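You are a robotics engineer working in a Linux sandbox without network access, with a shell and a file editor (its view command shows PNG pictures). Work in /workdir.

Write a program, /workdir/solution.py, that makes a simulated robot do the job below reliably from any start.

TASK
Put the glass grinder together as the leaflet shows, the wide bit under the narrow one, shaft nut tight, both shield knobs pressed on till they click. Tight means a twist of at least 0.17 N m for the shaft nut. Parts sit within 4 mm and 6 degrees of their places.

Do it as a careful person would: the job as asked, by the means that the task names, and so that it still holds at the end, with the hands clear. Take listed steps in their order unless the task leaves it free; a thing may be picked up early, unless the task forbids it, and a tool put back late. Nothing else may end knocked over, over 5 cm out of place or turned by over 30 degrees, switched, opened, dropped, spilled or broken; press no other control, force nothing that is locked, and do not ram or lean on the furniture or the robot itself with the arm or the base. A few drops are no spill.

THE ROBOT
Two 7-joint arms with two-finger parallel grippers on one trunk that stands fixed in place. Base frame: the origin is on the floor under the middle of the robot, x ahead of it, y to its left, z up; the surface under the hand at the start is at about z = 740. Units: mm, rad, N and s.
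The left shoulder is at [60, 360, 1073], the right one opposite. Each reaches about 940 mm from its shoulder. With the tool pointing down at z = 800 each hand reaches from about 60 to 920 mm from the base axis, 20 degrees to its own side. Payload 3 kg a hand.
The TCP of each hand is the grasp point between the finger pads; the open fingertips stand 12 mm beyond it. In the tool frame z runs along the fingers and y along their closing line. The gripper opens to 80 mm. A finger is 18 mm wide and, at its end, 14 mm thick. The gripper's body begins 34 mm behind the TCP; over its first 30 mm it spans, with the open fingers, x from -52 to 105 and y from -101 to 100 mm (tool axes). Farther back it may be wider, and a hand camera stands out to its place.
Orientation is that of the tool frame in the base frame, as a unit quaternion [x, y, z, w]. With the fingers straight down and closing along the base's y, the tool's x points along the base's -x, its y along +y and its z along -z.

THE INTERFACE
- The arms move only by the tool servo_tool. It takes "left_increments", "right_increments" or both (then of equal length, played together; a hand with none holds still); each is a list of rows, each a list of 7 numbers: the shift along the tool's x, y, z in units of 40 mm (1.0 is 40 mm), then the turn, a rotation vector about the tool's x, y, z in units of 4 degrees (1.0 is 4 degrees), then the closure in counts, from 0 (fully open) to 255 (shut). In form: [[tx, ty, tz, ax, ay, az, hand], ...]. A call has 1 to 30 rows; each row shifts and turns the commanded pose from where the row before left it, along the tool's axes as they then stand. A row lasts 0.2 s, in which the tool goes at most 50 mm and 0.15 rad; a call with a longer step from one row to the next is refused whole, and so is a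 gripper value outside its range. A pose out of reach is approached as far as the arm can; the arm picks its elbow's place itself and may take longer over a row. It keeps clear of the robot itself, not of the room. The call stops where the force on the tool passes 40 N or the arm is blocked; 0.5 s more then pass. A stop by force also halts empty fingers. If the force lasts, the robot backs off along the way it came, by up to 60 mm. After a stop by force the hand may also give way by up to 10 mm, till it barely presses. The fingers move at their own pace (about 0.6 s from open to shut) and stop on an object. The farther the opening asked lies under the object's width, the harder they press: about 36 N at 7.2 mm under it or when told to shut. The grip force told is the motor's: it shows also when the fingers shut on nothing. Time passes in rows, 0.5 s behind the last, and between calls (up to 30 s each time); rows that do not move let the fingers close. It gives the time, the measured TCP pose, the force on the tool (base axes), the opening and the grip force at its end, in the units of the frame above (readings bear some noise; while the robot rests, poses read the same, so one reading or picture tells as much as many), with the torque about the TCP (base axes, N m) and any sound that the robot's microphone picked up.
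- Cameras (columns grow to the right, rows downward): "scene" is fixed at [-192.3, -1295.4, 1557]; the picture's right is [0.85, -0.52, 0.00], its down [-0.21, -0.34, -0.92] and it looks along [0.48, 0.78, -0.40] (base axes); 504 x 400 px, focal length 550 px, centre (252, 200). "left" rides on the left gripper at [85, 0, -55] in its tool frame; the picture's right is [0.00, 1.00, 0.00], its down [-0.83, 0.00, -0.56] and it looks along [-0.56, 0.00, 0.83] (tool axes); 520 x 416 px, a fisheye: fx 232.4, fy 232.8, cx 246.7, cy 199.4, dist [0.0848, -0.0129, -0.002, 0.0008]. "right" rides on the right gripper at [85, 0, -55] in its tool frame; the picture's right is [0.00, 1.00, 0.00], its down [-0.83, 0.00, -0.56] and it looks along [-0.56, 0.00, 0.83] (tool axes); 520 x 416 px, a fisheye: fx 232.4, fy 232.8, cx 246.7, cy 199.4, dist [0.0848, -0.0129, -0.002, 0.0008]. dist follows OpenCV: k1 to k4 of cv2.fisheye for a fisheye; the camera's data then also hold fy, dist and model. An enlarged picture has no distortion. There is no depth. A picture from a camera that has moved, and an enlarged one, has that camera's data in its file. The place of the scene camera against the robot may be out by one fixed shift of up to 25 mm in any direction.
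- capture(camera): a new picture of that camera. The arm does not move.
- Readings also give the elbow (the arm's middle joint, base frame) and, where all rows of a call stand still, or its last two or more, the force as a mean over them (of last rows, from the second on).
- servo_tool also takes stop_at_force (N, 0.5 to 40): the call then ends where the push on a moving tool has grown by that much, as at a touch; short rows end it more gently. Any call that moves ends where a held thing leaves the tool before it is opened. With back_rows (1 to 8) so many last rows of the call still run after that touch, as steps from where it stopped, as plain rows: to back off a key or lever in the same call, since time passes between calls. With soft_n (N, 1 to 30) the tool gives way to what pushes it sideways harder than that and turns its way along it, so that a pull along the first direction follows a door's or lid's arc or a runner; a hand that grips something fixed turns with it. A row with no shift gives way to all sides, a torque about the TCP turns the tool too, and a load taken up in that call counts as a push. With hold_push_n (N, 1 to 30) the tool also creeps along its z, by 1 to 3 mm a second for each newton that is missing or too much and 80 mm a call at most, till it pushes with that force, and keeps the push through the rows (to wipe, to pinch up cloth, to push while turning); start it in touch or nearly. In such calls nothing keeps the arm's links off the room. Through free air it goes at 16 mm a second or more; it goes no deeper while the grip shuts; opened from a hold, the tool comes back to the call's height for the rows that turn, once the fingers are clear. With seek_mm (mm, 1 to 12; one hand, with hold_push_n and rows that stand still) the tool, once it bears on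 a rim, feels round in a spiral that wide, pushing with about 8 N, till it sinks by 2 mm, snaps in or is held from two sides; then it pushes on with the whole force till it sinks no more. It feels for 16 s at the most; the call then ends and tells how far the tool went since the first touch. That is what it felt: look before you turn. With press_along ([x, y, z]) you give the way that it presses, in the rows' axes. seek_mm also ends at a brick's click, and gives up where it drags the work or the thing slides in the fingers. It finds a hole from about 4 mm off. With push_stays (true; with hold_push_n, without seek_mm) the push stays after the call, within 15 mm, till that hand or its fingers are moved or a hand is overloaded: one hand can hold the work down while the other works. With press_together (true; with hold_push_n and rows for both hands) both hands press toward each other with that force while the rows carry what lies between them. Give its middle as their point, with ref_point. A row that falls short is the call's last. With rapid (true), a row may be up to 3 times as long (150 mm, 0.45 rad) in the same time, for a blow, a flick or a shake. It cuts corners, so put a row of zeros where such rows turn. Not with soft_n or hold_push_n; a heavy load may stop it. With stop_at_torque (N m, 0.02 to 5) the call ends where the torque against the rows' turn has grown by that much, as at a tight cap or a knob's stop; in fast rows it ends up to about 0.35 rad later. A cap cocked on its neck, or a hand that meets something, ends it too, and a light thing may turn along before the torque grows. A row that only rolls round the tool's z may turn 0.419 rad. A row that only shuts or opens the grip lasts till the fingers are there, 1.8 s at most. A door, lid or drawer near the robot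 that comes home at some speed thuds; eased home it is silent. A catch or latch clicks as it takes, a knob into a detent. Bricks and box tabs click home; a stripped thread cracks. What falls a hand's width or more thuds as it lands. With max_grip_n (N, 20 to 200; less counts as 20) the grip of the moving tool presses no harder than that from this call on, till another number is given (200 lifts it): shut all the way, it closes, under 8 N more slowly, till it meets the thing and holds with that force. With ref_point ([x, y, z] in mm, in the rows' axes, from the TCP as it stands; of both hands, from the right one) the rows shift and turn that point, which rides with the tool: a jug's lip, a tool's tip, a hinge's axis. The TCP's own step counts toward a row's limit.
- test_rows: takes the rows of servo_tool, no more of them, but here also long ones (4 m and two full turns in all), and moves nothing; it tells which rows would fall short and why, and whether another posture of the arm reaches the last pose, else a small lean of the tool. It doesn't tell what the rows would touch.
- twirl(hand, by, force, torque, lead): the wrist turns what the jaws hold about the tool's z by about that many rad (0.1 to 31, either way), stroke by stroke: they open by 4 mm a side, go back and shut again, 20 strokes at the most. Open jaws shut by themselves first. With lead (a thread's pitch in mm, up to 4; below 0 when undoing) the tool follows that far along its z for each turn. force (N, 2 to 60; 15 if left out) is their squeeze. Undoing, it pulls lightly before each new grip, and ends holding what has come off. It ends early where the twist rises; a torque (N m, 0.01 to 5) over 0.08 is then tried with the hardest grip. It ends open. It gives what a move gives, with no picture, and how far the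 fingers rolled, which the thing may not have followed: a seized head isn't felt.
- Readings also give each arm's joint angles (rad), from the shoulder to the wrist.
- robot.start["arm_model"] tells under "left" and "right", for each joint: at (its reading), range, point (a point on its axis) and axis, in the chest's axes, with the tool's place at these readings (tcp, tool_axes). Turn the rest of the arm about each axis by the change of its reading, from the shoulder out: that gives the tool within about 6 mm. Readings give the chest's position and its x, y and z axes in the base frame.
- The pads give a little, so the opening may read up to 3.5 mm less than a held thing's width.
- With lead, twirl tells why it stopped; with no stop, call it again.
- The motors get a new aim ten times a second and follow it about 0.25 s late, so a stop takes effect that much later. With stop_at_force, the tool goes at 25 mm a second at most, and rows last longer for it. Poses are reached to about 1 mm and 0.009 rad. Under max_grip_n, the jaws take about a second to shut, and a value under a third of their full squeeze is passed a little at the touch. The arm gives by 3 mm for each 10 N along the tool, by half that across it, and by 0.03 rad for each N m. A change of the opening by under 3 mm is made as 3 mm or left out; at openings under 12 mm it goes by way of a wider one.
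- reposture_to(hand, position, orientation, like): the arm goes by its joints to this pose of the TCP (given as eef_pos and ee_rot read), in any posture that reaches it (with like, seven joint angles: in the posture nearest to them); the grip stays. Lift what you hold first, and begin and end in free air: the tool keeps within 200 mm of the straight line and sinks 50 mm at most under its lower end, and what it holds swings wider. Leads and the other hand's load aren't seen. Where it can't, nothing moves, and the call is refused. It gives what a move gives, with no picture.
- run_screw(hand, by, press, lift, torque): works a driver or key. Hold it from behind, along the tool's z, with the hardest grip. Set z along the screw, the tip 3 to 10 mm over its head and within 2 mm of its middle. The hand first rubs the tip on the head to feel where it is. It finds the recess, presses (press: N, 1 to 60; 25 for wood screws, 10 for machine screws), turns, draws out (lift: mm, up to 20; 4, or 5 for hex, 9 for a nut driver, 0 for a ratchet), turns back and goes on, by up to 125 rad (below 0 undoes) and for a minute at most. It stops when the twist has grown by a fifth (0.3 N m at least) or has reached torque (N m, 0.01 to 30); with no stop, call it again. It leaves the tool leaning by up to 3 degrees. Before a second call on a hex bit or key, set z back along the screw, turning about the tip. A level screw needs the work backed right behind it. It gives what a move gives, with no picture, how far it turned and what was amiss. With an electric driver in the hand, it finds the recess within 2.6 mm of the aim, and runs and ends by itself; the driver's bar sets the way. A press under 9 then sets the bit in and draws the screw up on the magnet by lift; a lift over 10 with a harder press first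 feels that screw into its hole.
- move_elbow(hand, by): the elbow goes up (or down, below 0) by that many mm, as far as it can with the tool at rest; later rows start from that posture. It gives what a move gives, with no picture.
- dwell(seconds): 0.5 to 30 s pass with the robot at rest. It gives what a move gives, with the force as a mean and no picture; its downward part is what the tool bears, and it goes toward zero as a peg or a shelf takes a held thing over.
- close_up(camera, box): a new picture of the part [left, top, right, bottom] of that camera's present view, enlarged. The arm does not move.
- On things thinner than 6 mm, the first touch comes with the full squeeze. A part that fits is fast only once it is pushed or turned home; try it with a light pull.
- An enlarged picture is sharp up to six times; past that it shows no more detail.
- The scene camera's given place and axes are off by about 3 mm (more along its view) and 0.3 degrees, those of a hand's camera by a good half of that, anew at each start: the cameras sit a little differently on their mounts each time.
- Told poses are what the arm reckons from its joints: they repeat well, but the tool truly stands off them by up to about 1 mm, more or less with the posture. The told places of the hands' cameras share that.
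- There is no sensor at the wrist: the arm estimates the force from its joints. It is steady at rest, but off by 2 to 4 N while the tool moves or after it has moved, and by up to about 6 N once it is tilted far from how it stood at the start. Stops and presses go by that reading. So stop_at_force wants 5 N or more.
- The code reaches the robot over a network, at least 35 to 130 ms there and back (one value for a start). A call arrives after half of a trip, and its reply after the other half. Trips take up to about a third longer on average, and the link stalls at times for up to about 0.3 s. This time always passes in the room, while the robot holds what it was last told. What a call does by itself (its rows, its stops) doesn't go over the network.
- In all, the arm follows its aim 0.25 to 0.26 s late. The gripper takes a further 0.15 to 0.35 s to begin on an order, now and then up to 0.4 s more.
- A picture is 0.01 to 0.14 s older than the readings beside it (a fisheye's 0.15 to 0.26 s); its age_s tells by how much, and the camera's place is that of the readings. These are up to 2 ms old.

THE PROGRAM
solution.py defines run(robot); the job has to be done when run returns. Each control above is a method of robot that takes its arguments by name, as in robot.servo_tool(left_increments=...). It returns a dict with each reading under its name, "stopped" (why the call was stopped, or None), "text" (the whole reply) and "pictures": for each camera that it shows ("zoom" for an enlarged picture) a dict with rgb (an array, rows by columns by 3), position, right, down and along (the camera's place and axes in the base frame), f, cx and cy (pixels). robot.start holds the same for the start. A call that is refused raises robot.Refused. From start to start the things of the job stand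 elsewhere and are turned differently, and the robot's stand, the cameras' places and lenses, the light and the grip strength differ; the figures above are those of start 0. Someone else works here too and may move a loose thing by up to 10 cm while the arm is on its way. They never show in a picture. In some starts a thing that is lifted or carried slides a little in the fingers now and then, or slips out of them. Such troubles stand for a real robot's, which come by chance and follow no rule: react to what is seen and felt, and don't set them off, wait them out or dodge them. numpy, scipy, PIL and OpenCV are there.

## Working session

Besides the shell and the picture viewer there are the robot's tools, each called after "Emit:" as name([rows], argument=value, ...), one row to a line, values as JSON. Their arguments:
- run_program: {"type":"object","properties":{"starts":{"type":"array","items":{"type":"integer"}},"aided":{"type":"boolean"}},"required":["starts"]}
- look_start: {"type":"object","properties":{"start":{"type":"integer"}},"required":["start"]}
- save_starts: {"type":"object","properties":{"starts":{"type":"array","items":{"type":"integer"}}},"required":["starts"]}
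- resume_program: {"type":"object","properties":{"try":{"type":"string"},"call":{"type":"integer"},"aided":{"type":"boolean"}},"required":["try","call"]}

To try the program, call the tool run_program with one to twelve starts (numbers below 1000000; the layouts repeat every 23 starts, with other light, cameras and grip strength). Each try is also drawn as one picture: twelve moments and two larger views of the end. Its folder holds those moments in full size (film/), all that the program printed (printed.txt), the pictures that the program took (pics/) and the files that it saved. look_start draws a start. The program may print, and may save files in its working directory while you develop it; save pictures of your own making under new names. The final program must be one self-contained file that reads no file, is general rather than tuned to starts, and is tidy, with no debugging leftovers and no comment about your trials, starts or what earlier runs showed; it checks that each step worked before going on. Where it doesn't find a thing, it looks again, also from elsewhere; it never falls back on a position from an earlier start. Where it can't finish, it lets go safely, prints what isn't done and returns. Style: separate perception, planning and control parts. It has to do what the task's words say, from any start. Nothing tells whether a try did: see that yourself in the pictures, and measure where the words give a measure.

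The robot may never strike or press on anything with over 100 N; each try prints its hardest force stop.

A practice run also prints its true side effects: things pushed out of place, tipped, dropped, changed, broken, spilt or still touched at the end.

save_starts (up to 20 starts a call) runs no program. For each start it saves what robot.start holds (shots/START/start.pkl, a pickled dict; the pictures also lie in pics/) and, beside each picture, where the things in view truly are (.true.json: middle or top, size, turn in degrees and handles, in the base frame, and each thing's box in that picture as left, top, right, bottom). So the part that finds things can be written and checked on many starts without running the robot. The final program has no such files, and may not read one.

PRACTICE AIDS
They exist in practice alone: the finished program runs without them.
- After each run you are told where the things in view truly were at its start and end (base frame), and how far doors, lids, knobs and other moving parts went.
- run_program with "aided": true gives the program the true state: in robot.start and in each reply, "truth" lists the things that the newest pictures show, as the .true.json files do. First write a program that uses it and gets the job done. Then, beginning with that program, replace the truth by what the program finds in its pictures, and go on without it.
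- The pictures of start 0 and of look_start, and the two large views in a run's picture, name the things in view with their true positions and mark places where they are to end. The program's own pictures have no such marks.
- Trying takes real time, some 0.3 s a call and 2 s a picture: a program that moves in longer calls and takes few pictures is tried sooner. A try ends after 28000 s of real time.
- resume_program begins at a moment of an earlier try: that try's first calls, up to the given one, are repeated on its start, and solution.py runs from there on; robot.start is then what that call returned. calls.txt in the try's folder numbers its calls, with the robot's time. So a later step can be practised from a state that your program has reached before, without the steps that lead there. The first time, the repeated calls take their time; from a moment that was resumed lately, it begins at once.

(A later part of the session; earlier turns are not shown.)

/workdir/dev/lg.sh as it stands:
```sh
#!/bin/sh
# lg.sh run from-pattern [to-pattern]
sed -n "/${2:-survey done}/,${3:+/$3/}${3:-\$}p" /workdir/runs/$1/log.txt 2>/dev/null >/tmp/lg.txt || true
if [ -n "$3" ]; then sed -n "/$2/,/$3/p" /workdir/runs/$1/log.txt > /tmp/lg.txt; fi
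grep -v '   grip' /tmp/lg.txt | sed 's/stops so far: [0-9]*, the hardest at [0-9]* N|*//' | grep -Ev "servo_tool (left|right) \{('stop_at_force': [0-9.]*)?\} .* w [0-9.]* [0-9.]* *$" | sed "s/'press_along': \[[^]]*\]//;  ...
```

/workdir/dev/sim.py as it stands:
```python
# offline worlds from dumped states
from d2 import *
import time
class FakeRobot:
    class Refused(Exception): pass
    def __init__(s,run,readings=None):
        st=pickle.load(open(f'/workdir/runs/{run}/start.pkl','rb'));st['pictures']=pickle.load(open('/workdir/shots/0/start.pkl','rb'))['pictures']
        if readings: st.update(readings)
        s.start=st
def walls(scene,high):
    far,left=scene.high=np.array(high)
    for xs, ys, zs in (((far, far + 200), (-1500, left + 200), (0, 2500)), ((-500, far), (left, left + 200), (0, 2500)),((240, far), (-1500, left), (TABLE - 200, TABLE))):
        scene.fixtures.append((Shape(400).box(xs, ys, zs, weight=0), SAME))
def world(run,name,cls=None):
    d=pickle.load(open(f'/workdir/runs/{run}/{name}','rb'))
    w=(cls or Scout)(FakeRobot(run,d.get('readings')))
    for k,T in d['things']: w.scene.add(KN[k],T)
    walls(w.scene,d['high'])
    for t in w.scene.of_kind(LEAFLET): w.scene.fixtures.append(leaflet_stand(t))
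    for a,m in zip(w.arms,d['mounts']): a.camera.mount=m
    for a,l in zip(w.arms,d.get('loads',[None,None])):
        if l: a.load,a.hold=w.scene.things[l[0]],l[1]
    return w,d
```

Emit:
run_program(starts=[3,7,8,11,13,14,15,18], aided=true)

```text
start 3: the program ran to its end; ended at 2236 s after 1334 calls; force stops 0; side effects: none; picture: runs/042_start3/film.png
truly, at the start (base frame, mm): grinder housing middle [650.0, 253.0, 815.0], turned 15.0 degrees; water tray middle [606.0, 491.0, 755.0], turned -94.0 degrees; work grid middle [760.0, 515.0, 748.0], turned 0.0 degrees; work grid middle [906.0, 526.0, 748.0], turned -99.0 degrees; shaft seal middle [461.0, 313.0, 744.0], turned -72.0 degrees; wide grinding bit middle [540.0, 16.0, 766.0], turned -156.0 degrees; narrow grinding bit middle [724.0, 84.0, 748.0], turned 120.0 degrees; wick sponge middle [774.0, 43.0, 761.0], turned -129.0 degrees; filler block middle [587.0, 91.0, 748.0], turned -17.0 degrees; straight fence middle [552.0, -113.0, 766.0], turned -87.0 degrees; wide splash guard middle [921.0, -128.0, 794.0], turned 26.0 degrees; narrow splash guard middle [882.0, -47.0, 794.0], turned 26.0 degrees; shield post middle [675.0, -80.0, 818.0], turned -90.0 degrees; narrow splash guard middle [902.0, -87.0, 794.0], turned 26.0 degrees; shield post middle [675.0, -135.0, 818.0], turned -90.0 degrees; eye shield middle [572.0, 700.0, 750.0], turned 6.0 degrees
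truly, at the end (base frame, mm): grinder housing middle [650.0, 253.0, 815.0], turned 15.0 degrees; water tray middle [651.0, 249.0, 825.0], turned -165.0 degrees; work grid middle [607.0, 237.0, 842.0], turned -166.0 degrees; work grid middle [694.0, 261.0, 842.0], turned 15.0 degrees; shaft seal middle [652.0, 248.0, 830.0], turned -40.0 degrees; wide grinding bit middle [651.0, 248.0, 846.0], turned -54.0 degrees; narrow grinding bit middle [651.0, 248.0, 868.0], turned 129.0 degrees; wick sponge middle [646.0, 271.0, 835.0], turned -165.0 degrees; filler block middle [657.0, 227.0, 826.0], turned 15.0 degrees; straight fence middle [663.0, 199.0, 843.0], turned 16.0 degrees; wide splash guard middle [628.0, 338.0, 852.0], turned 15.0 degrees; narrow splash guard middle [742.0, 325.0, 852.0], turned -75.0 degrees; shield post middle [548.0, 221.0, 874.0], turned -178.0 degrees; narrow splash guard middle [538.0, 269.0, 853.0], turned 105.0 degrees; shield post middle [755.0, 276.0, 874.0], turned -14.0 degrees; eye shield middle [652.0, 248.0, 935.0], turned 15.0 degrees
water tray: the water tray is not where it was
wick sponge: the wick sponge has slid in the fingers
narrow bit: the narrow bit is not in the fingers
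work grid: the work grid is not in the fingers
narrow guard: the narrow guard is not in the fingers
narrow guard: the narrow guard has slid in the fingers
narrow guard: the narrow guard is not in the fingers
narrow guard: the narrow guard is not in the fingers
shield knob: the shield knob is not where it was

start 7: the program ran to its end; ended at 2345 s after 1401 calls; force stops 0; side effects: none; picture: runs/042_start7/film.png
truly, at the start (base frame, mm): grinder housing middle [697.0, 212.0, 815.0], turned -179.0 degrees; water tray middle [591.0, 430.0, 755.0], turned -98.0 degrees; work grid middle [769.0, 409.0, 748.0], turned -8.0 degrees; work grid middle [929.0, 467.0, 748.0], turned 96.0 degrees; shaft seal middle [507.0, -109.0, 758.0], turned 1.0 degrees; wide grinding bit middle [477.0, -180.0, 752.0], turned 90.0 degrees; narrow grinding bit middle [811.0, -25.0, 750.0], turned 150.0 degrees; wick sponge middle [476.0, -54.0, 748.0], turned 91.0 degrees; filler block middle [532.0, 207.0, 752.0], turned 167.0 degrees; straight fence middle [519.0, 63.0, 752.0], turned -164.0 degrees; wide splash guard middle [792.0, -207.0, 794.0], turned 4.0 degrees; narrow splash guard middle [785.0, -117.0, 794.0], turned 4.0 degrees; shield post middle [653.0, -130.0, 818.0], turned -89.0 degrees; narrow splash guard middle [788.0, -162.0, 794.0], turned 4.0 degrees; shield post middle [654.0, -185.0, 818.0], turned -89.0 degrees; eye shield middle [703.0, 665.0, 750.0], turned -136.0 degrees
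truly, at the end (base frame, mm): grinder housing middle [697.0, 212.0, 815.0], turned -178.0 degrees; water tray middle [696.0, 217.0, 825.0], turned 2.0 degrees; work grid middle [742.0, 219.0, 842.0], turned 1.0 degrees; work grid middle [651.0, 216.0, 842.0], turned -179.0 degrees; shaft seal middle [697.0, 217.0, 830.0], turned 11.0 degrees; wide grinding bit middle [697.0, 217.0, 846.0], turned -112.0 degrees; narrow grinding bit middle [697.0, 217.0, 868.0], turned -169.0 degrees; wick sponge middle [697.0, 194.0, 835.0], turned -179.0 degrees; filler block middle [696.0, 240.0, 826.0], turned -178.0 degrees; straight fence middle [696.0, 269.0, 843.0], turned -179.0 degrees; wide splash guard middle [699.0, 125.0, 852.0], turned 2.0 degrees; narrow splash guard middle [804.0, 169.0, 853.0], turned -88.0 degrees; shield post middle [590.0, 214.0, 874.0], turned -29.0 degrees; narrow splash guard middle [594.0, 165.0, 853.0], turned 92.0 degrees; shield post middle [804.0, 220.0, 874.0], turned -30.0 degrees; eye shield middle [696.0, 216.0, 935.0], turned -179.0 degrees
filler block: the filler block is not where it was
wick sponge: the right arm finds no way
wick sponge: the wick sponge has slipped
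wick sponge: the wick sponge has slid in the fingers
wick sponge: the wick sponge has slid in the fingers
wick sponge: the wick sponge is not where it was
wick sponge: the wick sponge is not in the fingers
narrow bit: the narrow bit has slid in the fingers
narrow bit: the narrow bit has slid in the fingers
narrow guard: the narrow guard has slid in the fingers
shield post: the shield post is not in the fingers
shield knob: the shield knob is not in the fingers

start 8: the program ran to its end; ended at 2650 s after 1603 calls; force stops 1, the hardest at 40 N; side effects: none; picture: runs/042_start8/film.png
truly, at the start (base frame, mm): grinder housing middle [655.0, 130.0, 815.0], turned -90.0 degrees; water tray middle [577.0, 372.0, 755.0], turned -164.0 degrees; work grid middle [770.0, 437.0, 748.0], turned 7.0 degrees; work grid middle [927.0, 453.0, 748.0], turned -63.0 degrees; shaft seal middle [715.0, -7.0, 744.0], turned -55.0 degrees; wide grinding bit middle [785.0, 40.0, 752.0], turned 15.0 degrees; narrow grinding bit middle [489.0, -270.0, 750.0], turned 151.0 degrees; wick sponge middle [553.0, -5.0, 752.0], turned -175.0 degrees; filler block middle [549.0, -288.0, 748.0], turned 31.0 degrees; straight fence middle [614.0, -321.0, 752.0], turned 155.0 degrees; wide splash guard middle [824.0, -266.0, 794.0], turned -12.0 degrees; narrow splash guard middle [843.0, -178.0, 794.0], turned -12.0 degrees; shield post middle [675.0, -180.0, 818.0], turned -90.0 degrees; narrow splash guard middle [834.0, -222.0, 794.0], turned -12.0 degrees; shield post middle [675.0, -235.0, 818.0], turned -90.0 degrees; eye shield middle [639.0, 602.0, 750.0], turned -1.0 degrees
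truly, at the end (base frame, mm): grinder housing middle [659.0, 133.0, 815.0], turned -88.0 degrees; water tray middle [653.0, 133.0, 825.0], turned -88.0 degrees; work grid middle [652.0, 178.0, 842.0], turned 92.0 degrees; work grid middle [655.0, 88.0, 842.0], turned -88.0 degrees; shaft seal middle [654.0, 133.0, 830.0], turned 24.0 degrees; wide grinding bit middle [653.0, 132.0, 846.0], turned 74.0 degrees; narrow grinding bit middle [654.0, 132.0, 868.0], turned 172.0 degrees; wick sponge middle [676.0, 134.0, 835.0], turned 92.0 degrees; filler block middle [630.0, 132.0, 826.0], turned 92.0 degrees; straight fence middle [601.0, 132.0, 843.0], turned 92.0 degrees; wide splash guard middle [741.0, 135.0, 852.0], turned 92.0 degrees; narrow splash guard middle [700.0, 240.0, 852.0], turned 2.0 degrees; shield post middle [650.0, 240.0, 874.0], turned 78.0 degrees; narrow splash guard middle [743.0, -42.0, 741.0], turned 5.0 degrees; shield post middle [657.0, 26.0, 874.0], turned -72.0 degrees; eye shield middle [654.0, 133.0, 935.0], turned -88.0 degrees
shaft seal: the shaft seal is not in the fingers
filler block: the filler block is not where it was
narrow guard: the narrow guard is not in the fingers
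narrow guard: the fingers met something on their way to the board
narrow guard: the fingers met something on their way to the board
narrow guard: the fingers met something on their way to the board
narrow guard: the fingers met something on their way to the board
narrow guard: the fingers met something on their way to the board
narrow guard: the fingers met something on their way to the board
narrow guard: the fingers met something on their way to the board
FAILED 12 narrow guard

start 11: the program ran to its end; ended at 1965 s after 1206 calls; force stops 0; side effects: none; picture: runs/042_start11/film.png
truly, at the start (base frame, mm): grinder housing middle [594.0, 211.0, 815.0], turned -10.0 degrees; water tray middle [562.0, 441.0, 755.0], turned -86.0 degrees; work grid middle [730.0, 465.0, 748.0], turned 5.0 degrees; work grid middle [922.0, 511.0, 748.0], turned -155.0 degrees; shaft seal middle [777.0, 99.0, 744.0], turned -1.0 degrees; wide grinding bit middle [734.0, -236.0, 752.0], turned 170.0 degrees; narrow grinding bit middle [693.0, -136.0, 750.0], turned -168.0 degrees; wick sponge middle [800.0, -20.0, 761.0], turned -3.0 degrees; filler block middle [818.0, -265.0, 752.0], turned -155.0 degrees; straight fence middle [451.0, -140.0, 746.0], turned -19.0 degrees; wide splash guard middle [851.0, -194.0, 794.0], turned 3.0 degrees; narrow splash guard middle [846.0, -104.0, 794.0], turned 3.0 degrees; shield post middle [654.0, -132.0, 818.0], turned -85.0 degrees; narrow splash guard middle [848.0, -149.0, 794.0], turned 3.0 degrees; shield post middle [659.0, -187.0, 818.0], turned -85.0 degrees; eye shield middle [658.0, 662.0, 750.0], turned -21.0 degrees
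truly, at the end (base frame, mm): grinder housing middle [594.0, 211.0, 815.0], turned -10.0 degrees; water tray middle [593.0, 205.0, 825.0], turned -11.0 degrees; work grid middle [549.0, 213.0, 842.0], turned 169.0 degrees; work grid middle [638.0, 197.0, 842.0], turned -11.0 degrees; shaft seal middle [593.0, 206.0, 830.0], turned 12.0 degrees; wide grinding bit middle [593.0, 206.0, 846.0], turned 145.0 degrees; narrow grinding bit middle [593.0, 206.0, 868.0], turned -7.0 degrees; wick sponge middle [598.0, 227.0, 835.0], turned 170.0 degrees; filler block middle [589.0, 183.0, 826.0], turned 169.0 degrees; straight fence middle [584.0, 154.0, 843.0], turned -10.0 degrees; wide splash guard middle [610.0, 294.0, 852.0], turned -10.0 degrees; narrow splash guard middle [704.0, 236.0, 853.0], turned 80.0 degrees; shield post middle [698.0, 187.0, 874.0], turned -66.0 degrees; narrow splash guard middle [496.0, 274.0, 852.0], turned 80.0 degrees; shield post middle [488.0, 225.0, 874.0], turned 8.0 degrees; eye shield middle [592.0, 205.0, 935.0], turned -10.0 degrees
narrow guard: the narrow guard has slid in the fingers
shield post: the shield post is not in the fingers
shield knob: the shield knob is not in the fingers

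start 13: the program ran to its end; ended at 2027 s after 1213 calls; force stops 1, the hardest at 40 N; side effects: none; picture: runs/042_start13/film.png
truly, at the start (base frame, mm): grinder housing middle [655.0, 80.0, 815.0], turned -90.0 degrees; water tray middle [560.0, 326.0, 755.0], turned -153.0 degrees; work grid middle [768.0, 333.0, 748.0], turned 6.0 degrees; work grid middle [896.0, 396.0, 748.0], turned -2.0 degrees; shaft seal middle [452.0, -5.0, 744.0], turned 107.0 degrees; wide grinding bit middle [649.0, -324.0, 752.0], turned 153.0 degrees; narrow grinding bit middle [574.0, -362.0, 750.0], turned -96.0 degrees; wick sponge middle [796.0, 117.0, 761.0], turned 53.0 degrees; filler block middle [650.0, -63.0, 752.0], turned 86.0 degrees; straight fence middle [490.0, -296.0, 754.0], turned 179.0 degrees; wide splash guard middle [828.0, -315.0, 794.0], turned -19.0 degrees; narrow splash guard middle [857.0, -230.0, 794.0], turned -19.0 degrees; shield post middle [675.0, -230.0, 818.0], turned -90.0 degrees; narrow splash guard middle [842.0, -272.0, 794.0], turned -19.0 degrees; shield post middle [675.0, -285.0, 818.0], turned -90.0 degrees; eye shield middle [785.0, 581.0, 750.0], turned 23.0 degrees
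truly, at the end (base frame, mm): grinder housing middle [655.0, 80.0, 815.0], turned -90.0 degrees; water tray middle [649.0, 80.0, 825.0], turned -90.0 degrees; work grid middle [650.0, 125.0, 842.0], turned 90.0 degrees; work grid middle [650.0, 34.0, 842.0], turned -91.0 degrees; shaft seal middle [650.0, 80.0, 830.0], turned 106.0 degrees; wide grinding bit middle [650.0, 81.0, 846.0], turned 68.0 degrees; narrow grinding bit middle [650.0, 80.0, 868.0], turned -57.0 degrees; wick sponge middle [672.0, 80.0, 835.0], turned -90.0 degrees; filler block middle [627.0, 80.0, 826.0], turned 90.0 degrees; straight fence middle [598.0, 80.0, 843.0], turned -90.0 degrees; wide splash guard middle [742.0, 81.0, 852.0], turned 90.0 degrees; narrow splash guard middle [700.0, 183.0, 852.0], turned 0.0 degrees; shield post middle [650.0, 187.0, 874.0], turned -14.0 degrees; narrow splash guard middle [699.0, -24.0, 853.0], turned 0.0 degrees; shield post middle [650.0, -27.0, 874.0], turned -57.0 degrees; eye shield middle [649.0, 81.0, 935.0], turned 90.0 degrees
water tray: the water tray is not in the fingers
shield post: the shield post is not in the fingers
eye shield: the housing is not where it was

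start 14: the program ran to its end; ended at 217 s after 146 calls; force stops 0; side effects: none; picture: runs/042_start14/film.png
truly, at the start (base frame, mm): grinder housing middle [625.0, 191.0, 815.0], turned 91.0 degrees; water tray middle [565.0, 461.0, 755.0], turned -84.0 degrees; work grid middle [726.0, 422.0, 748.0], turned 5.0 degrees; work grid middle [822.0, 580.0, 748.0], turned -74.0 degrees; shaft seal middle [427.0, -55.0, 744.0], turned -139.0 degrees; wide grinding bit middle [841.0, -249.0, 752.0], turned -167.0 degrees; narrow grinding bit middle [509.0, -144.0, 750.0], turned 135.0 degrees; wick sponge middle [485.0, 10.0, 761.0], turned 99.0 degrees; filler block middle [770.0, 210.0, 752.0], turned 20.0 degrees; straight fence middle [745.0, 2.0, 746.0], turned -95.0 degrees; wide splash guard middle [821.0, -186.0, 794.0], turned -5.0 degrees; narrow splash guard middle [829.0, -97.0, 794.0], turned -5.0 degrees; shield post middle [689.0, -120.0, 818.0], turned -90.0 degrees; narrow splash guard middle [825.0, -141.0, 794.0], turned -5.0 degrees; shield post middle [689.0, -175.0, 818.0], turned -90.0 degrees; eye shield middle [564.0, 659.0, 750.0], turned -16.0 degrees
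truly, at the end (base frame, mm): grinder housing middle [625.0, 191.0, 815.0], turned 91.0 degrees; water tray middle [565.0, 461.0, 755.0], turned -84.0 degrees; work grid middle [726.0, 422.0, 748.0], turned 5.0 degrees; work grid middle [822.0, 580.0, 748.0], turned -74.0 degrees; shaft seal middle [427.0, -55.0, 744.0], turned -139.0 degrees; wide grinding bit middle [841.0, -249.0, 752.0], turned -167.0 degrees; narrow grinding bit middle [509.0, -144.0, 750.0], turned 135.0 degrees; wick sponge middle [485.0, 10.0, 761.0], turned 99.0 degrees; filler block middle [770.0, 210.0, 752.0], turned 20.0 degrees; straight fence middle [745.0, 2.0, 746.0], turned -95.0 degrees; wide splash guard middle [821.0, -186.0, 794.0], turned -5.0 degrees; narrow splash guard middle [829.0, -97.0, 794.0], turned -5.0 degrees; shield post middle [689.0, -120.0, 818.0], turned -90.0 degrees; narrow splash guard middle [825.0, -141.0, 794.0], turned -5.0 degrees; shield post middle [689.0, -175.0, 818.0], turned -90.0 degrees; eye shield middle [564.0, 659.0, 750.0], turned -16.0 degrees
EXC ^^^^^^^^^^^^^^^^^^^^^^^^^^^^^^^^^^^^^^^^^^^^^^^^^^^^
  File "solution.py", line 1213, in find_fallen
    poses, offsets = zip(*((pose, own[own[:, 2] < 150]) for pose, own in resting_poses(scene, kind, spot, within, step)
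    ^^^^^^^^^^^^^^
ValueError: not enough values to unpack (expected 2, got 0)

start 15: the program ran to its end; ended at 2141 s after 1252 calls; force stops 0; side effects: none; picture: runs/042_start15/film.png
truly, at the start (base frame, mm): grinder housing middle [677.0, 188.0, 815.0], turned -92.0 degrees; water tray middle [543.0, 444.0, 755.0], turned -118.0 degrees; work grid middle [759.0, 472.0, 748.0], turned -16.0 degrees; work grid middle [917.0, 541.0, 748.0], turned -88.0 degrees; shaft seal middle [457.0, 131.0, 744.0], turned 121.0 degrees; wide grinding bit middle [750.0, 21.0, 752.0], turned 158.0 degrees; narrow grinding bit middle [804.0, -50.0, 750.0], turned -78.0 degrees; wick sponge middle [622.0, 46.0, 762.0], turned 95.0 degrees; filler block middle [860.0, -239.0, 752.0], turned 180.0 degrees; straight fence middle [477.0, 27.0, 752.0], turned -61.0 degrees; wide splash guard middle [829.0, -186.0, 794.0], turned 2.0 degrees; narrow splash guard middle [826.0, -96.0, 794.0], turned 2.0 degrees; shield post middle [675.0, -130.0, 818.0], turned -90.0 degrees; narrow splash guard middle [827.0, -141.0, 794.0], turned 2.0 degrees; shield post middle [675.0, -185.0, 818.0], turned -90.0 degrees; eye shield middle [602.0, 656.0, 750.0], turned 11.0 degrees
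truly, at the end (base frame, mm): grinder housing middle [677.0, 188.0, 815.0], turned -92.0 degrees; water tray middle [673.0, 189.0, 825.0], turned 88.0 degrees; work grid middle [675.0, 234.0, 842.0], turned 88.0 degrees; work grid middle [672.0, 144.0, 842.0], turned -92.0 degrees; shaft seal middle [672.0, 189.0, 830.0], turned 155.0 degrees; wide grinding bit middle [672.0, 189.0, 846.0], turned -100.0 degrees; narrow grinding bit middle [672.0, 189.0, 868.0], turned -43.0 degrees; wick sponge middle [695.0, 189.0, 835.0], turned 88.0 degrees; filler block middle [650.0, 190.0, 826.0], turned 88.0 degrees; straight fence middle [622.0, 192.0, 843.0], turned 88.0 degrees; wide splash guard middle [760.0, 186.0, 852.0], turned 88.0 degrees; narrow splash guard middle [727.0, 294.0, 852.0], turned -2.0 degrees; shield post middle [677.0, 295.0, 874.0], turned 57.0 degrees; narrow splash guard middle [718.0, 79.0, 852.0], turned -2.0 degrees; shield post middle [668.0, 82.0, 874.0], turned -2.0 degrees; eye shield middle [673.0, 188.0, 935.0], turned -92.0 degrees
fence: the fence is not in the fingers
wide guard: the wide guard has slid in the fingers
wide guard: the wide guard has slid in the fingers
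shield knob: the shield knob is not in the fingers

start 18: the program ran to its end; ended at 1344 s after 789 calls; force stops 0; side effects: grinder fence is still touched; picture: runs/042_start18/film.png
truly, at the start (base frame, mm): grinder housing middle [664.0, 184.0, 815.0], turned -88.0 degrees; water tray middle [565.0, 447.0, 755.0], turned -11.0 degrees; work grid middle [768.0, 468.0, 748.0], turned 20.0 degrees; work grid middle [850.0, 673.0, 748.0], turned 176.0 degrees; shaft seal middle [571.0, 31.0, 751.0], turned -173.0 degrees; wide grinding bit middle [527.0, -163.0, 766.0], turned -94.0 degrees; narrow grinding bit middle [614.0, -238.0, 750.0], turned 68.0 degrees; wick sponge middle [516.0, 122.0, 761.0], turned -24.0 degrees; filler block middle [492.0, 18.0, 752.0], turned 34.0 degrees; straight fence middle [747.0, 13.0, 754.0], turned -159.0 degrees; wide splash guard middle [873.0, -192.0, 794.0], turned 15.0 degrees; narrow splash guard middle [850.0, -105.0, 794.0], turned 15.0 degrees; shield post middle [675.0, -130.0, 818.0], turned -90.0 degrees; narrow splash guard middle [862.0, -149.0, 794.0], turned 15.0 degrees; shield post middle [675.0, -185.0, 818.0], turned -90.0 degrees; eye shield middle [477.0, 629.0, 750.0], turned 11.0 degrees
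truly, at the end (base frame, mm): grinder housing middle [663.0, 184.0, 815.0], turned -88.0 degrees; water tray middle [659.0, 184.0, 825.0], turned -88.0 degrees; work grid middle [658.0, 229.0, 842.0], turned 92.0 degrees; work grid middle [660.0, 139.0, 842.0], turned -88.0 degrees; shaft seal middle [658.0, 184.0, 830.0], turned -168.0 degrees; wide grinding bit middle [658.0, 184.0, 846.0], turned -110.0 degrees; narrow grinding bit middle [659.0, 184.0, 868.0], turned 129.0 degrees; wick sponge middle [681.0, 185.0, 835.0], turned 92.0 degrees; filler block middle [637.0, 183.0, 826.0], turned 92.0 degrees; straight fence middle [503.0, 5.0, 1013.0], turned 145.0 degrees; wide splash guard middle [873.0, -192.0, 794.0], turned 15.0 degrees; narrow splash guard middle [850.0, -105.0, 794.0], turned 15.0 degrees; shield post middle [675.0, -130.0, 818.0], turned -90.0 degrees; narrow splash guard middle [862.0, -149.0, 794.0], turned 15.0 degrees; shield post middle [675.0, -185.0, 818.0], turned -90.0 degrees; eye shield middle [477.0, 629.0, 750.0], turned 11.0 degrees
arm finds no way
shield knob: the left arm finds no way
shield knob: the left arm finds no way
shield knob: the left arm finds no way
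shield knob: the left arm finds no way
shield knob: the left arm finds no way
shield knob: the left arm finds no way
shield knob: the left arm finds no way
shield knob: the left arm finds no way
shield knob: the left arm finds no way
shield knob: the left arm finds no way
shield knob: the left arm finds no way
shield knob: the left arm finds no way
shield knob: the left arm finds no way
FAILED 16 shield knob
leave: the left arm finds no way
leave: the left arm finds no way
leave: the left arm finds no way
leave: the left arm finds no way
leave: the left arm finds no way
leave: the left arm finds no way
leave: the left arm finds no way
leave: the left arm finds no way
leave: the left arm finds no way
leave: the left arm finds no way
leave: the left arm finds no way
leave: the left arm finds no way
leave: the left arm finds no way
leave: the left arm finds no way
shield knob: the left arm finds no way
shield knob: the left arm finds no way
shield knob: the left arm finds no way
shield knob: the left arm finds no way
shield knob: the left arm finds no way
shield knob: the left arm finds no way
shield knob: the left arm finds no way
shield knob: the left arm finds no way
shield knob: the left arm finds no way
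shield knob: the left arm finds no way
shield knob: the left arm finds no way
shield knob: the left arm finds no way
shield knob: the left arm finds no way
shield knob: the left arm finds no way
FAILED 17 shield knob
leave: the left arm finds no way
leave: the left arm finds no way
leave: the left arm finds no way
leave: the left arm finds no way
leave: the left arm finds no way
leave: the left arm finds no way
leave: the left arm finds no way
leave: the left arm finds no way
leave: the left arm finds no way
leave: the left arm finds no way
leave: the left arm finds no way
leave: the left arm finds no way
leave: the left arm finds no way
leave: the left arm finds no way
leave: the left arm finds no way
leave: the left arm finds no way
leave: the left arm finds no way
leave: the left arm finds no way
leave: the left arm finds no way
leave: the left arm finds no way
leave: the left arm finds no way
leave: the left arm finds no way
leave: the left arm finds no way
leave: the left arm finds no way
leave: the left arm finds no way
leave: the left arm finds no way
leave: the left arm finds no way
leave: the left arm finds no way
```

```bash
cd /workdir/dev; W=190 ./lg.sh 042_start18 "===== fence" | head -24; cat np.py; grep -B2 -A25 Traceback ../runs/042_start14/log.txt | grep -v "\^" | cut -c1-170 | head -30
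```

```text
[156 c740 t1264] ===== fence state09_740.pkl cpu 88 real 976
[156 c740 t1264] route fence [746. 14. 754.] ('9.8', 'left', '[726. -1. 766.] yaw -163 lean 19', 'handover') 3.2s
[157 c744 t1274] near fence [747.4 13.1 754. ] yaw -158.7 tilt 92.1 err [0.4 0.1 -0. ] d [1.2 -1.3 -0.4 -0.1 -0.1 0.2] s 0.77 [156]
[158 c758 t1289] held fence d(tool) [-0. 0.1 -0. 0.1 0. -0.1] err [0.4 0.9 -3.1] [157]
[158 c758 t1289] route fence [747. 13. 802.] ('4.8', 'left', '[727. -2. 813.] yaw -162 lean 19', 'handover') 1.0s
[158 c762 t1298] MISHAP reposture_to was refused: it found no way there; nothing moved
[158 c763 t1298] MISHAP reposture_to was refused: it found no way there; nothing moved
[159 c765 t1300] held fence d(tool) [0. -0.1 -0. 0.2 -0. 0.1] err [1.5 -2.2 -2. ] [158]
[160 c774 t1321] refit fence [503.4 4.1 973.4] yaw -34.4 tilt 67.8 err [1.4 -1.9 -1.6] d [-0.1 0.3 0.3 0.2 0.2 -0.1] s 0.05 [159]
[161 c787 t1337] held fence d(tool) [-0. -0.3 -0. 0.2 -0. 0.4] err [0.7 -1. 1.7] [160]
[161 c787 t1337] route fence [504. 4. 974.] ('1.0', 'right', '[517. -19. 993.] yaw 173 lean 61', 'direct [608. 151. 857.] yaw 93 lean 15')
[161 c787 t1337] NO PATH nopath787.pkl left [390. 530. 1100.] 2.3s
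[161 c787 t1337] MISHAP the left arm finds no way
[161 c789 t1344] route fence [504. 4. 1014.] ('1.0', 'right', '[517. -19. 1033.] yaw 173 lean 61', 'direct [608. 151. 857.] yaw 93 lean 15')
[161 c789 t1344] NO PATH nopath789.pkl left [390. 530. 1100.] 2.1s
[161 c789 t1344] MISHAP the left arm finds no way
[161 c789 t1344] route fence [504. 4. 1014.] ('1.0', 'right', '[517. -19. 1033.] yaw 173 lean 61', 'direct [608. 151. 857.] yaw 93 lean 15')
[161 c789 t1344] NO PATH nopath789.pkl left [390. 530. 1100.] 2.0s
[161 c789 t1344] MISHAP the left arm finds no way
[161 c789 t1344] route fence [504. 4. 1014.] ('1.0', 'right', '[517. -19. 1033.] yaw 173 lean 61', 'direct [608. 151. 857.] yaw 93 lean 15')
[161 c789 t1344] NO PATH nopath789.pkl left [390. 530. 1100.] 2.0s
[161 c789 t1344] MISHAP the left arm finds no way
[161 c789 t1344] route fence [504. 4. 1014.] ('1.0', 'right', '[517. -19. 1033.] yaw 173 lean 61', 'direct [608. 151. 857.] yaw 93 lean 15')
[161 c789 t1344] NO PATH nopath789.pkl left [390. 530. 1100.] 2.1s
from sim import *
import space as SP
run,name=sys.argv[1:3]
w,d=world(run,name)
arm=w.arms[d['arm']!='left'];target=d['target'];other=w.other(arm)
bodies=w.obstacles()+arm_bodies(other,other.pose,other.joints,other.opening);space=Space(bodies)
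def tl(tool):
    l,y=lean_and_yaw(tool);return '%s yaw %.0f lean %.0f'%(tool[:3,3].round(),y,np.degrees(length(l)))
print(tl(arm.pose),arm.joints,'->',tl(target),arm.kinematics.solve([target]),arm.opening)
shapes=[(hand_shape(round(arm.opening)),SAME)]+([(arm.load.kind.shape,arm.hold)] if arm.load else [])
room=lambda poses:min([space.room(s,p@o,40) for s,o in shapes for p in poses] or [99])
start=arm.pose;lowest=min(start[2,3],target[2,3])
middle=np.array([520.0,250.0*arm.side,1050.0])
for detour,rise in itertools.product([[]]+[[tool_pose(middle,yaw*arm.side)] for yaw in (-60,-130,10)][:int(sys.argv[3]) if sys.argv[3:] else 0],(0,25,55,90,130,180,240,310)):
    up,down=climb(arm,start,lowest+rise),climb(arm,target,lowest+rise)[::-1]
    stops,up,down=[up[-1],*detour,down[0]],up[1:],down[1:]
    for lw in itertools.product((False,True),repeat=len(stops)-1):
        way=sum([sweep(a,b,l) for a,b,l in zip(stops,stops[1:],lw)],[])
        post,spare=arm.kinematics.track(arm.joints,up[1::2]+way+down[::-2][::-1])
        print(len(detour),rise,lw,'way %.1f ends %.1f spare %.2f link %.0f'%(room(stops[:1]+way),room(up[1:]+down[:-1]),spare,min([space.link_room(arm,j) for j in post[1::2]] or [99])))
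[39 c133 t194] examine work grid [605.2 636.3 746.6] yaw 70.9 tilt 0.4 err [-216.8   56.3   -1.4] tr(yaw -74.0 tilt 0) score 0.09 3.5s
[41 c139 t204] examine work grid [517.6 660.9 745.6] yaw 73.1 tilt 0.9 err [-304.4   80.9   -2.4] tr(yaw -74.0 tilt 0) score 0.04 2.7s
[43 c146 t217] Traceback (most recent call last):
  File "solution.py", line 3261, in run
    if not RESUME: w.persist('survey',w.survey)
  File "solution.py", line 3071, in persist
    if work():
  File "solution.py", line 3159, in g
    t=time.process_time();r=f(*a,**k);after(r,time.process_time()-t,*a);return r
  File "solution.py", line 2564, in survey
    scene.things += filter(None, [self.find(kind, views, board[:1] if kind.shape.radius < 60 else ())])
  File "solution.py", line 3159, in g
    t=time.process_time();r=f(*a,**k);after(r,time.process_time()-t,*a);return r
  File "solution.py", line 2462, in find
    thing, score = self.examine(kind, carry(pose, kind.shape.centre), 10)
  File "solution.py", line 3159, in g
    t=time.process_time();r=f(*a,**k);after(r,time.process_time()-t,*a);return r
  File "solution.py", line 2449, in examine
    pose, score = find_resting(self.scene, kind, centre, within, views)
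  File "solution.py", line 1269, in find_resting
```

```bash
cd /workdir/dev; W=190 ./lg.sh 042_start8 "===== narrow guard" | grep -v "held\|group\|lowered" | head -40
```

```text
[228 c1233 t2055] ===== narrow guard state11_1233.pkl cpu 153 real 1571
[228 c1233 t2055] route narrow guard [834. -221. 794.] ('2.7', 'right', '[809. -215. 821.] yaw 168 lean 30', 'direct [674. 239. 880.] yaw -178 lean 30') 0.9s
[228 c1233 t2055] route narrow guard [843. -177. 794.] ('2.6', 'right', '[822. -172. 820.] yaw 168 lean 30', 'direct [678. 239. 880.] yaw -178 lean 30') 0.4s
[229 c1238 t2066] near narrow guard [843.4 -177.2 794.1] yaw -12.1 tilt 1.9 err [0.4 0.8 0.1] d [0.3 -0.1 0.5 0.1 -0. 0.2] s 0.96 [228]
[230 c1251 t2081] route narrow guard [844. -178. 841.] ('1.3', 'right', '[823. -172. 868.] yaw 169 lean 30', 'direct [678. 239. 880.] yaw -178 lean 30')
[234 c1275 t2118] right {push: 12.0, } [678.8, 239.3, 882.6] F [0.1, -2.4, 11.1] w 3.1 26.9 
[236 c1283 t2131] SEATED [0.8 -0.1] s 0.79 TRUE off [-0. 0. 0.] tilt 1 [234, 235]
[236 c1283 t2131] ===== narrow guard state12_1283.pkl cpu 155 real 1673
[236 c1283 t2131] route narrow guard [834. -221. 794.] ('0.7', 'right', '[833. -220. 815.] yaw 168 lean 15', 'direct [707. 30. 874.] yaw -178 lean 15') 0.5s
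[237 c1288 t2139] near narrow guard [834. -221.5 794. ] yaw -12.1 tilt 2.2 err [0. 0.5 0. ] d [0.5 -0.3 0.1 -0.3 0.1 0.3] s 0.95 [236]
[238 c1302 t2155] route narrow guard [834. -221. 841.] ('0.1', 'right', '[833. -220. 862.] yaw 168 lean 15', 'direct [707. 30. 874.] yaw -178 lean 15')
[238 c1303 t2158] INJECTED DROP narrow guard [762.04 -78.63 930.71]
[238 c1304 t2159] right {} [761.3, -78.4, 951.9] F [0.1, -1.1, -1.8] w 17.0 0.1 heard: thud
[238 c1307 t2162] MISHAP the narrow guard is not in the fingers
[241 c1318 t2182] examine narrow guard [768. -31. 740.3] yaw 5.4 tilt 90.2 err [0. 0. -0.7] score 0.87 2.1s
[241 c1318 t2182] route narrow guard [768. -31. 740.] ('21.5', 'right', '[769. -53. 758.] yaw 140 lean 1', 'drag [742. -65. 758.] yaw 140 lean 1') 1.1s
[242 c1325 t2197] near narrow guard [767.1 -30.6 740.9] yaw 5.4 tilt 90.1 err [-0.9 0.4 -0.1] d [-0.9 0.4 0.6 0.1 -1.6 -0.1] s 0.94 [241]
[242 c1327 t2201] right f7.0 [769.2, -51.8, 755.0] F [-0.6, -0.8, 0.4] w 25.2 0.0 stop 10: force
[242 c1328 t2204] right {push: 10.0, } [744.6, -62.7, 754.7] F [4.0, 1.8, 11.1] w 24.5 0.2 
[244 c1337 t2220] examine narrow guard [742.8 -41.3 741. ] yaw 5.5 tilt 89.3 err [-0.2 0.7 -0. ] score 0.92 0.3s
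[244 c1337 t2220] route narrow guard [743. -41. 741.] None 2.6s
[244 c1337 t2220] route narrow guard [743. -41. 741.] None 2.1s
[244 c1337 t2220] room for narrow guard ('board', array([-0.02, -30. , 0. ]), []) 3.8s
[245 c1345 t2247] near board [614.6 -144.6 756.1] yaw -0.1 tilt 0.2 d [-0.6 -0.1 -0.1 0. 0.3 -0.1] s 0.87 [244]
[245 c1347 t2251] left f7.0 [658.3, -127.4, 779.9] F [0.3, 0.4, 0.4] w 17.3 0.0 stop 7: force
[245 c1347 t2251] MISHAP the fingers met something on their way to the board
[245 c1348 t2253] route narrow guard [743. -41. 741.] None 2.7s
[245 c1348 t2253] route narrow guard [743. -41. 741.] None 2.2s
[245 c1348 t2253] room for narrow guard ('board', array([-0.07, -30. , 0. ]), []) 3.1s
[246 c1352 t2264] near board [614.4 -144.7 756. ] yaw -0.1 tilt 0.3 d [-0.2 -0. -0. 0.1 0. 0. ] s 0.77 [245]
[246 c1354 t2268] left f7.0 [658.5, -128.1, 779.9] F [-0.7, 0.6, -0.3] w 17.3 0.1 stop 7: force
[246 c1354 t2268] MISHAP the fingers met something on their way to the board
[246 c1355 t2270] route narrow guard [743. -41. 741.] None 2.6s
[246 c1355 t2270] route narrow guard [743. -41. 741.] None 2.3s
[246 c1355 t2270] room for narrow guard ('board', array([-0.07, -30. , 0. ]), []) 3.0s
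[247 c1359 t2281] near board [614.6 -144.7 756. ] yaw -0.1 tilt 0.3 d [0.2 0. -0. -0. 0. 0. ] s 0.87 [246]
[247 c1361 t2285] left f7.0 [658.3, -127.1, 780.0] F [-1.2, 0.1, -1.8] w 17.3 0.1 stop 7: force
[247 c1361 t2285] MISHAP the fingers met something on their way to the board
[247 c1362 t2287] route narrow guard [743. -41. 741.] None 2.7s
[247 c1362 t2287] route narrow guard [743. -41. 741.] None 2.3s
```

```bash
cd /workdir; ls; ls dev; wc -l src/*.py dev/src/*.py 2>/dev/null
```

```text
dev
lay.py
lay2.py
pics
runs
shots
solution.py
src
start0
ba.py
ba2.py
build.py
chk.py
crop.py
d2.py
data.py
e1.py
e10.py
e2.py
e3.py
e4.py
e5.py
e6.py
e7.py
e8.py
e9.py
fit1.py
fit2.py
geom_old.py
last.sh
lg.sh
lib0.py
lib1.py
log.py
mk.sh
mont.py
np.py
pa.sh
pm.py
pmodels.py
res.sh
sh.sh
sim.py
slips.py
src_040
src_042
sub.py
t10.py
t11.py
t12.py
t13.py
t14.py
t15.py
t16.py
t17.py
t18.py
t19.py
t2.py
t20.py
t21.py
t22.py
t23.py
t24.py
t25.py
t26.py
t27.py
t28.py
t29.py
t3.py
t30.py
t31.py
t32.py
t33.py
t34.py
t35.py
t36.py
t37.py
t38.py
t39.py
t4.py
t5.py
t6.py
t7.py
t8.py
t9.py
t_kin.py
tmap.py
tri.py
und.py
   191 src/control.py
   318 src/geom.py
   154 src/handle.py
   395 src/job.py
   139 src/kin.py
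   334 src/parts.py
   485 src/plan.py
   202 src/scout.py
   169 src/space.py
   364 src/survey.py
   363 src/vision.py
  3114 total
## context 9
e10.py = dev runner with injected drops (STEPS, DROPS, RANDOM_DROPS), goes on after failed steps. 041: tip grasp of flat narrow guard works (table and board).
```

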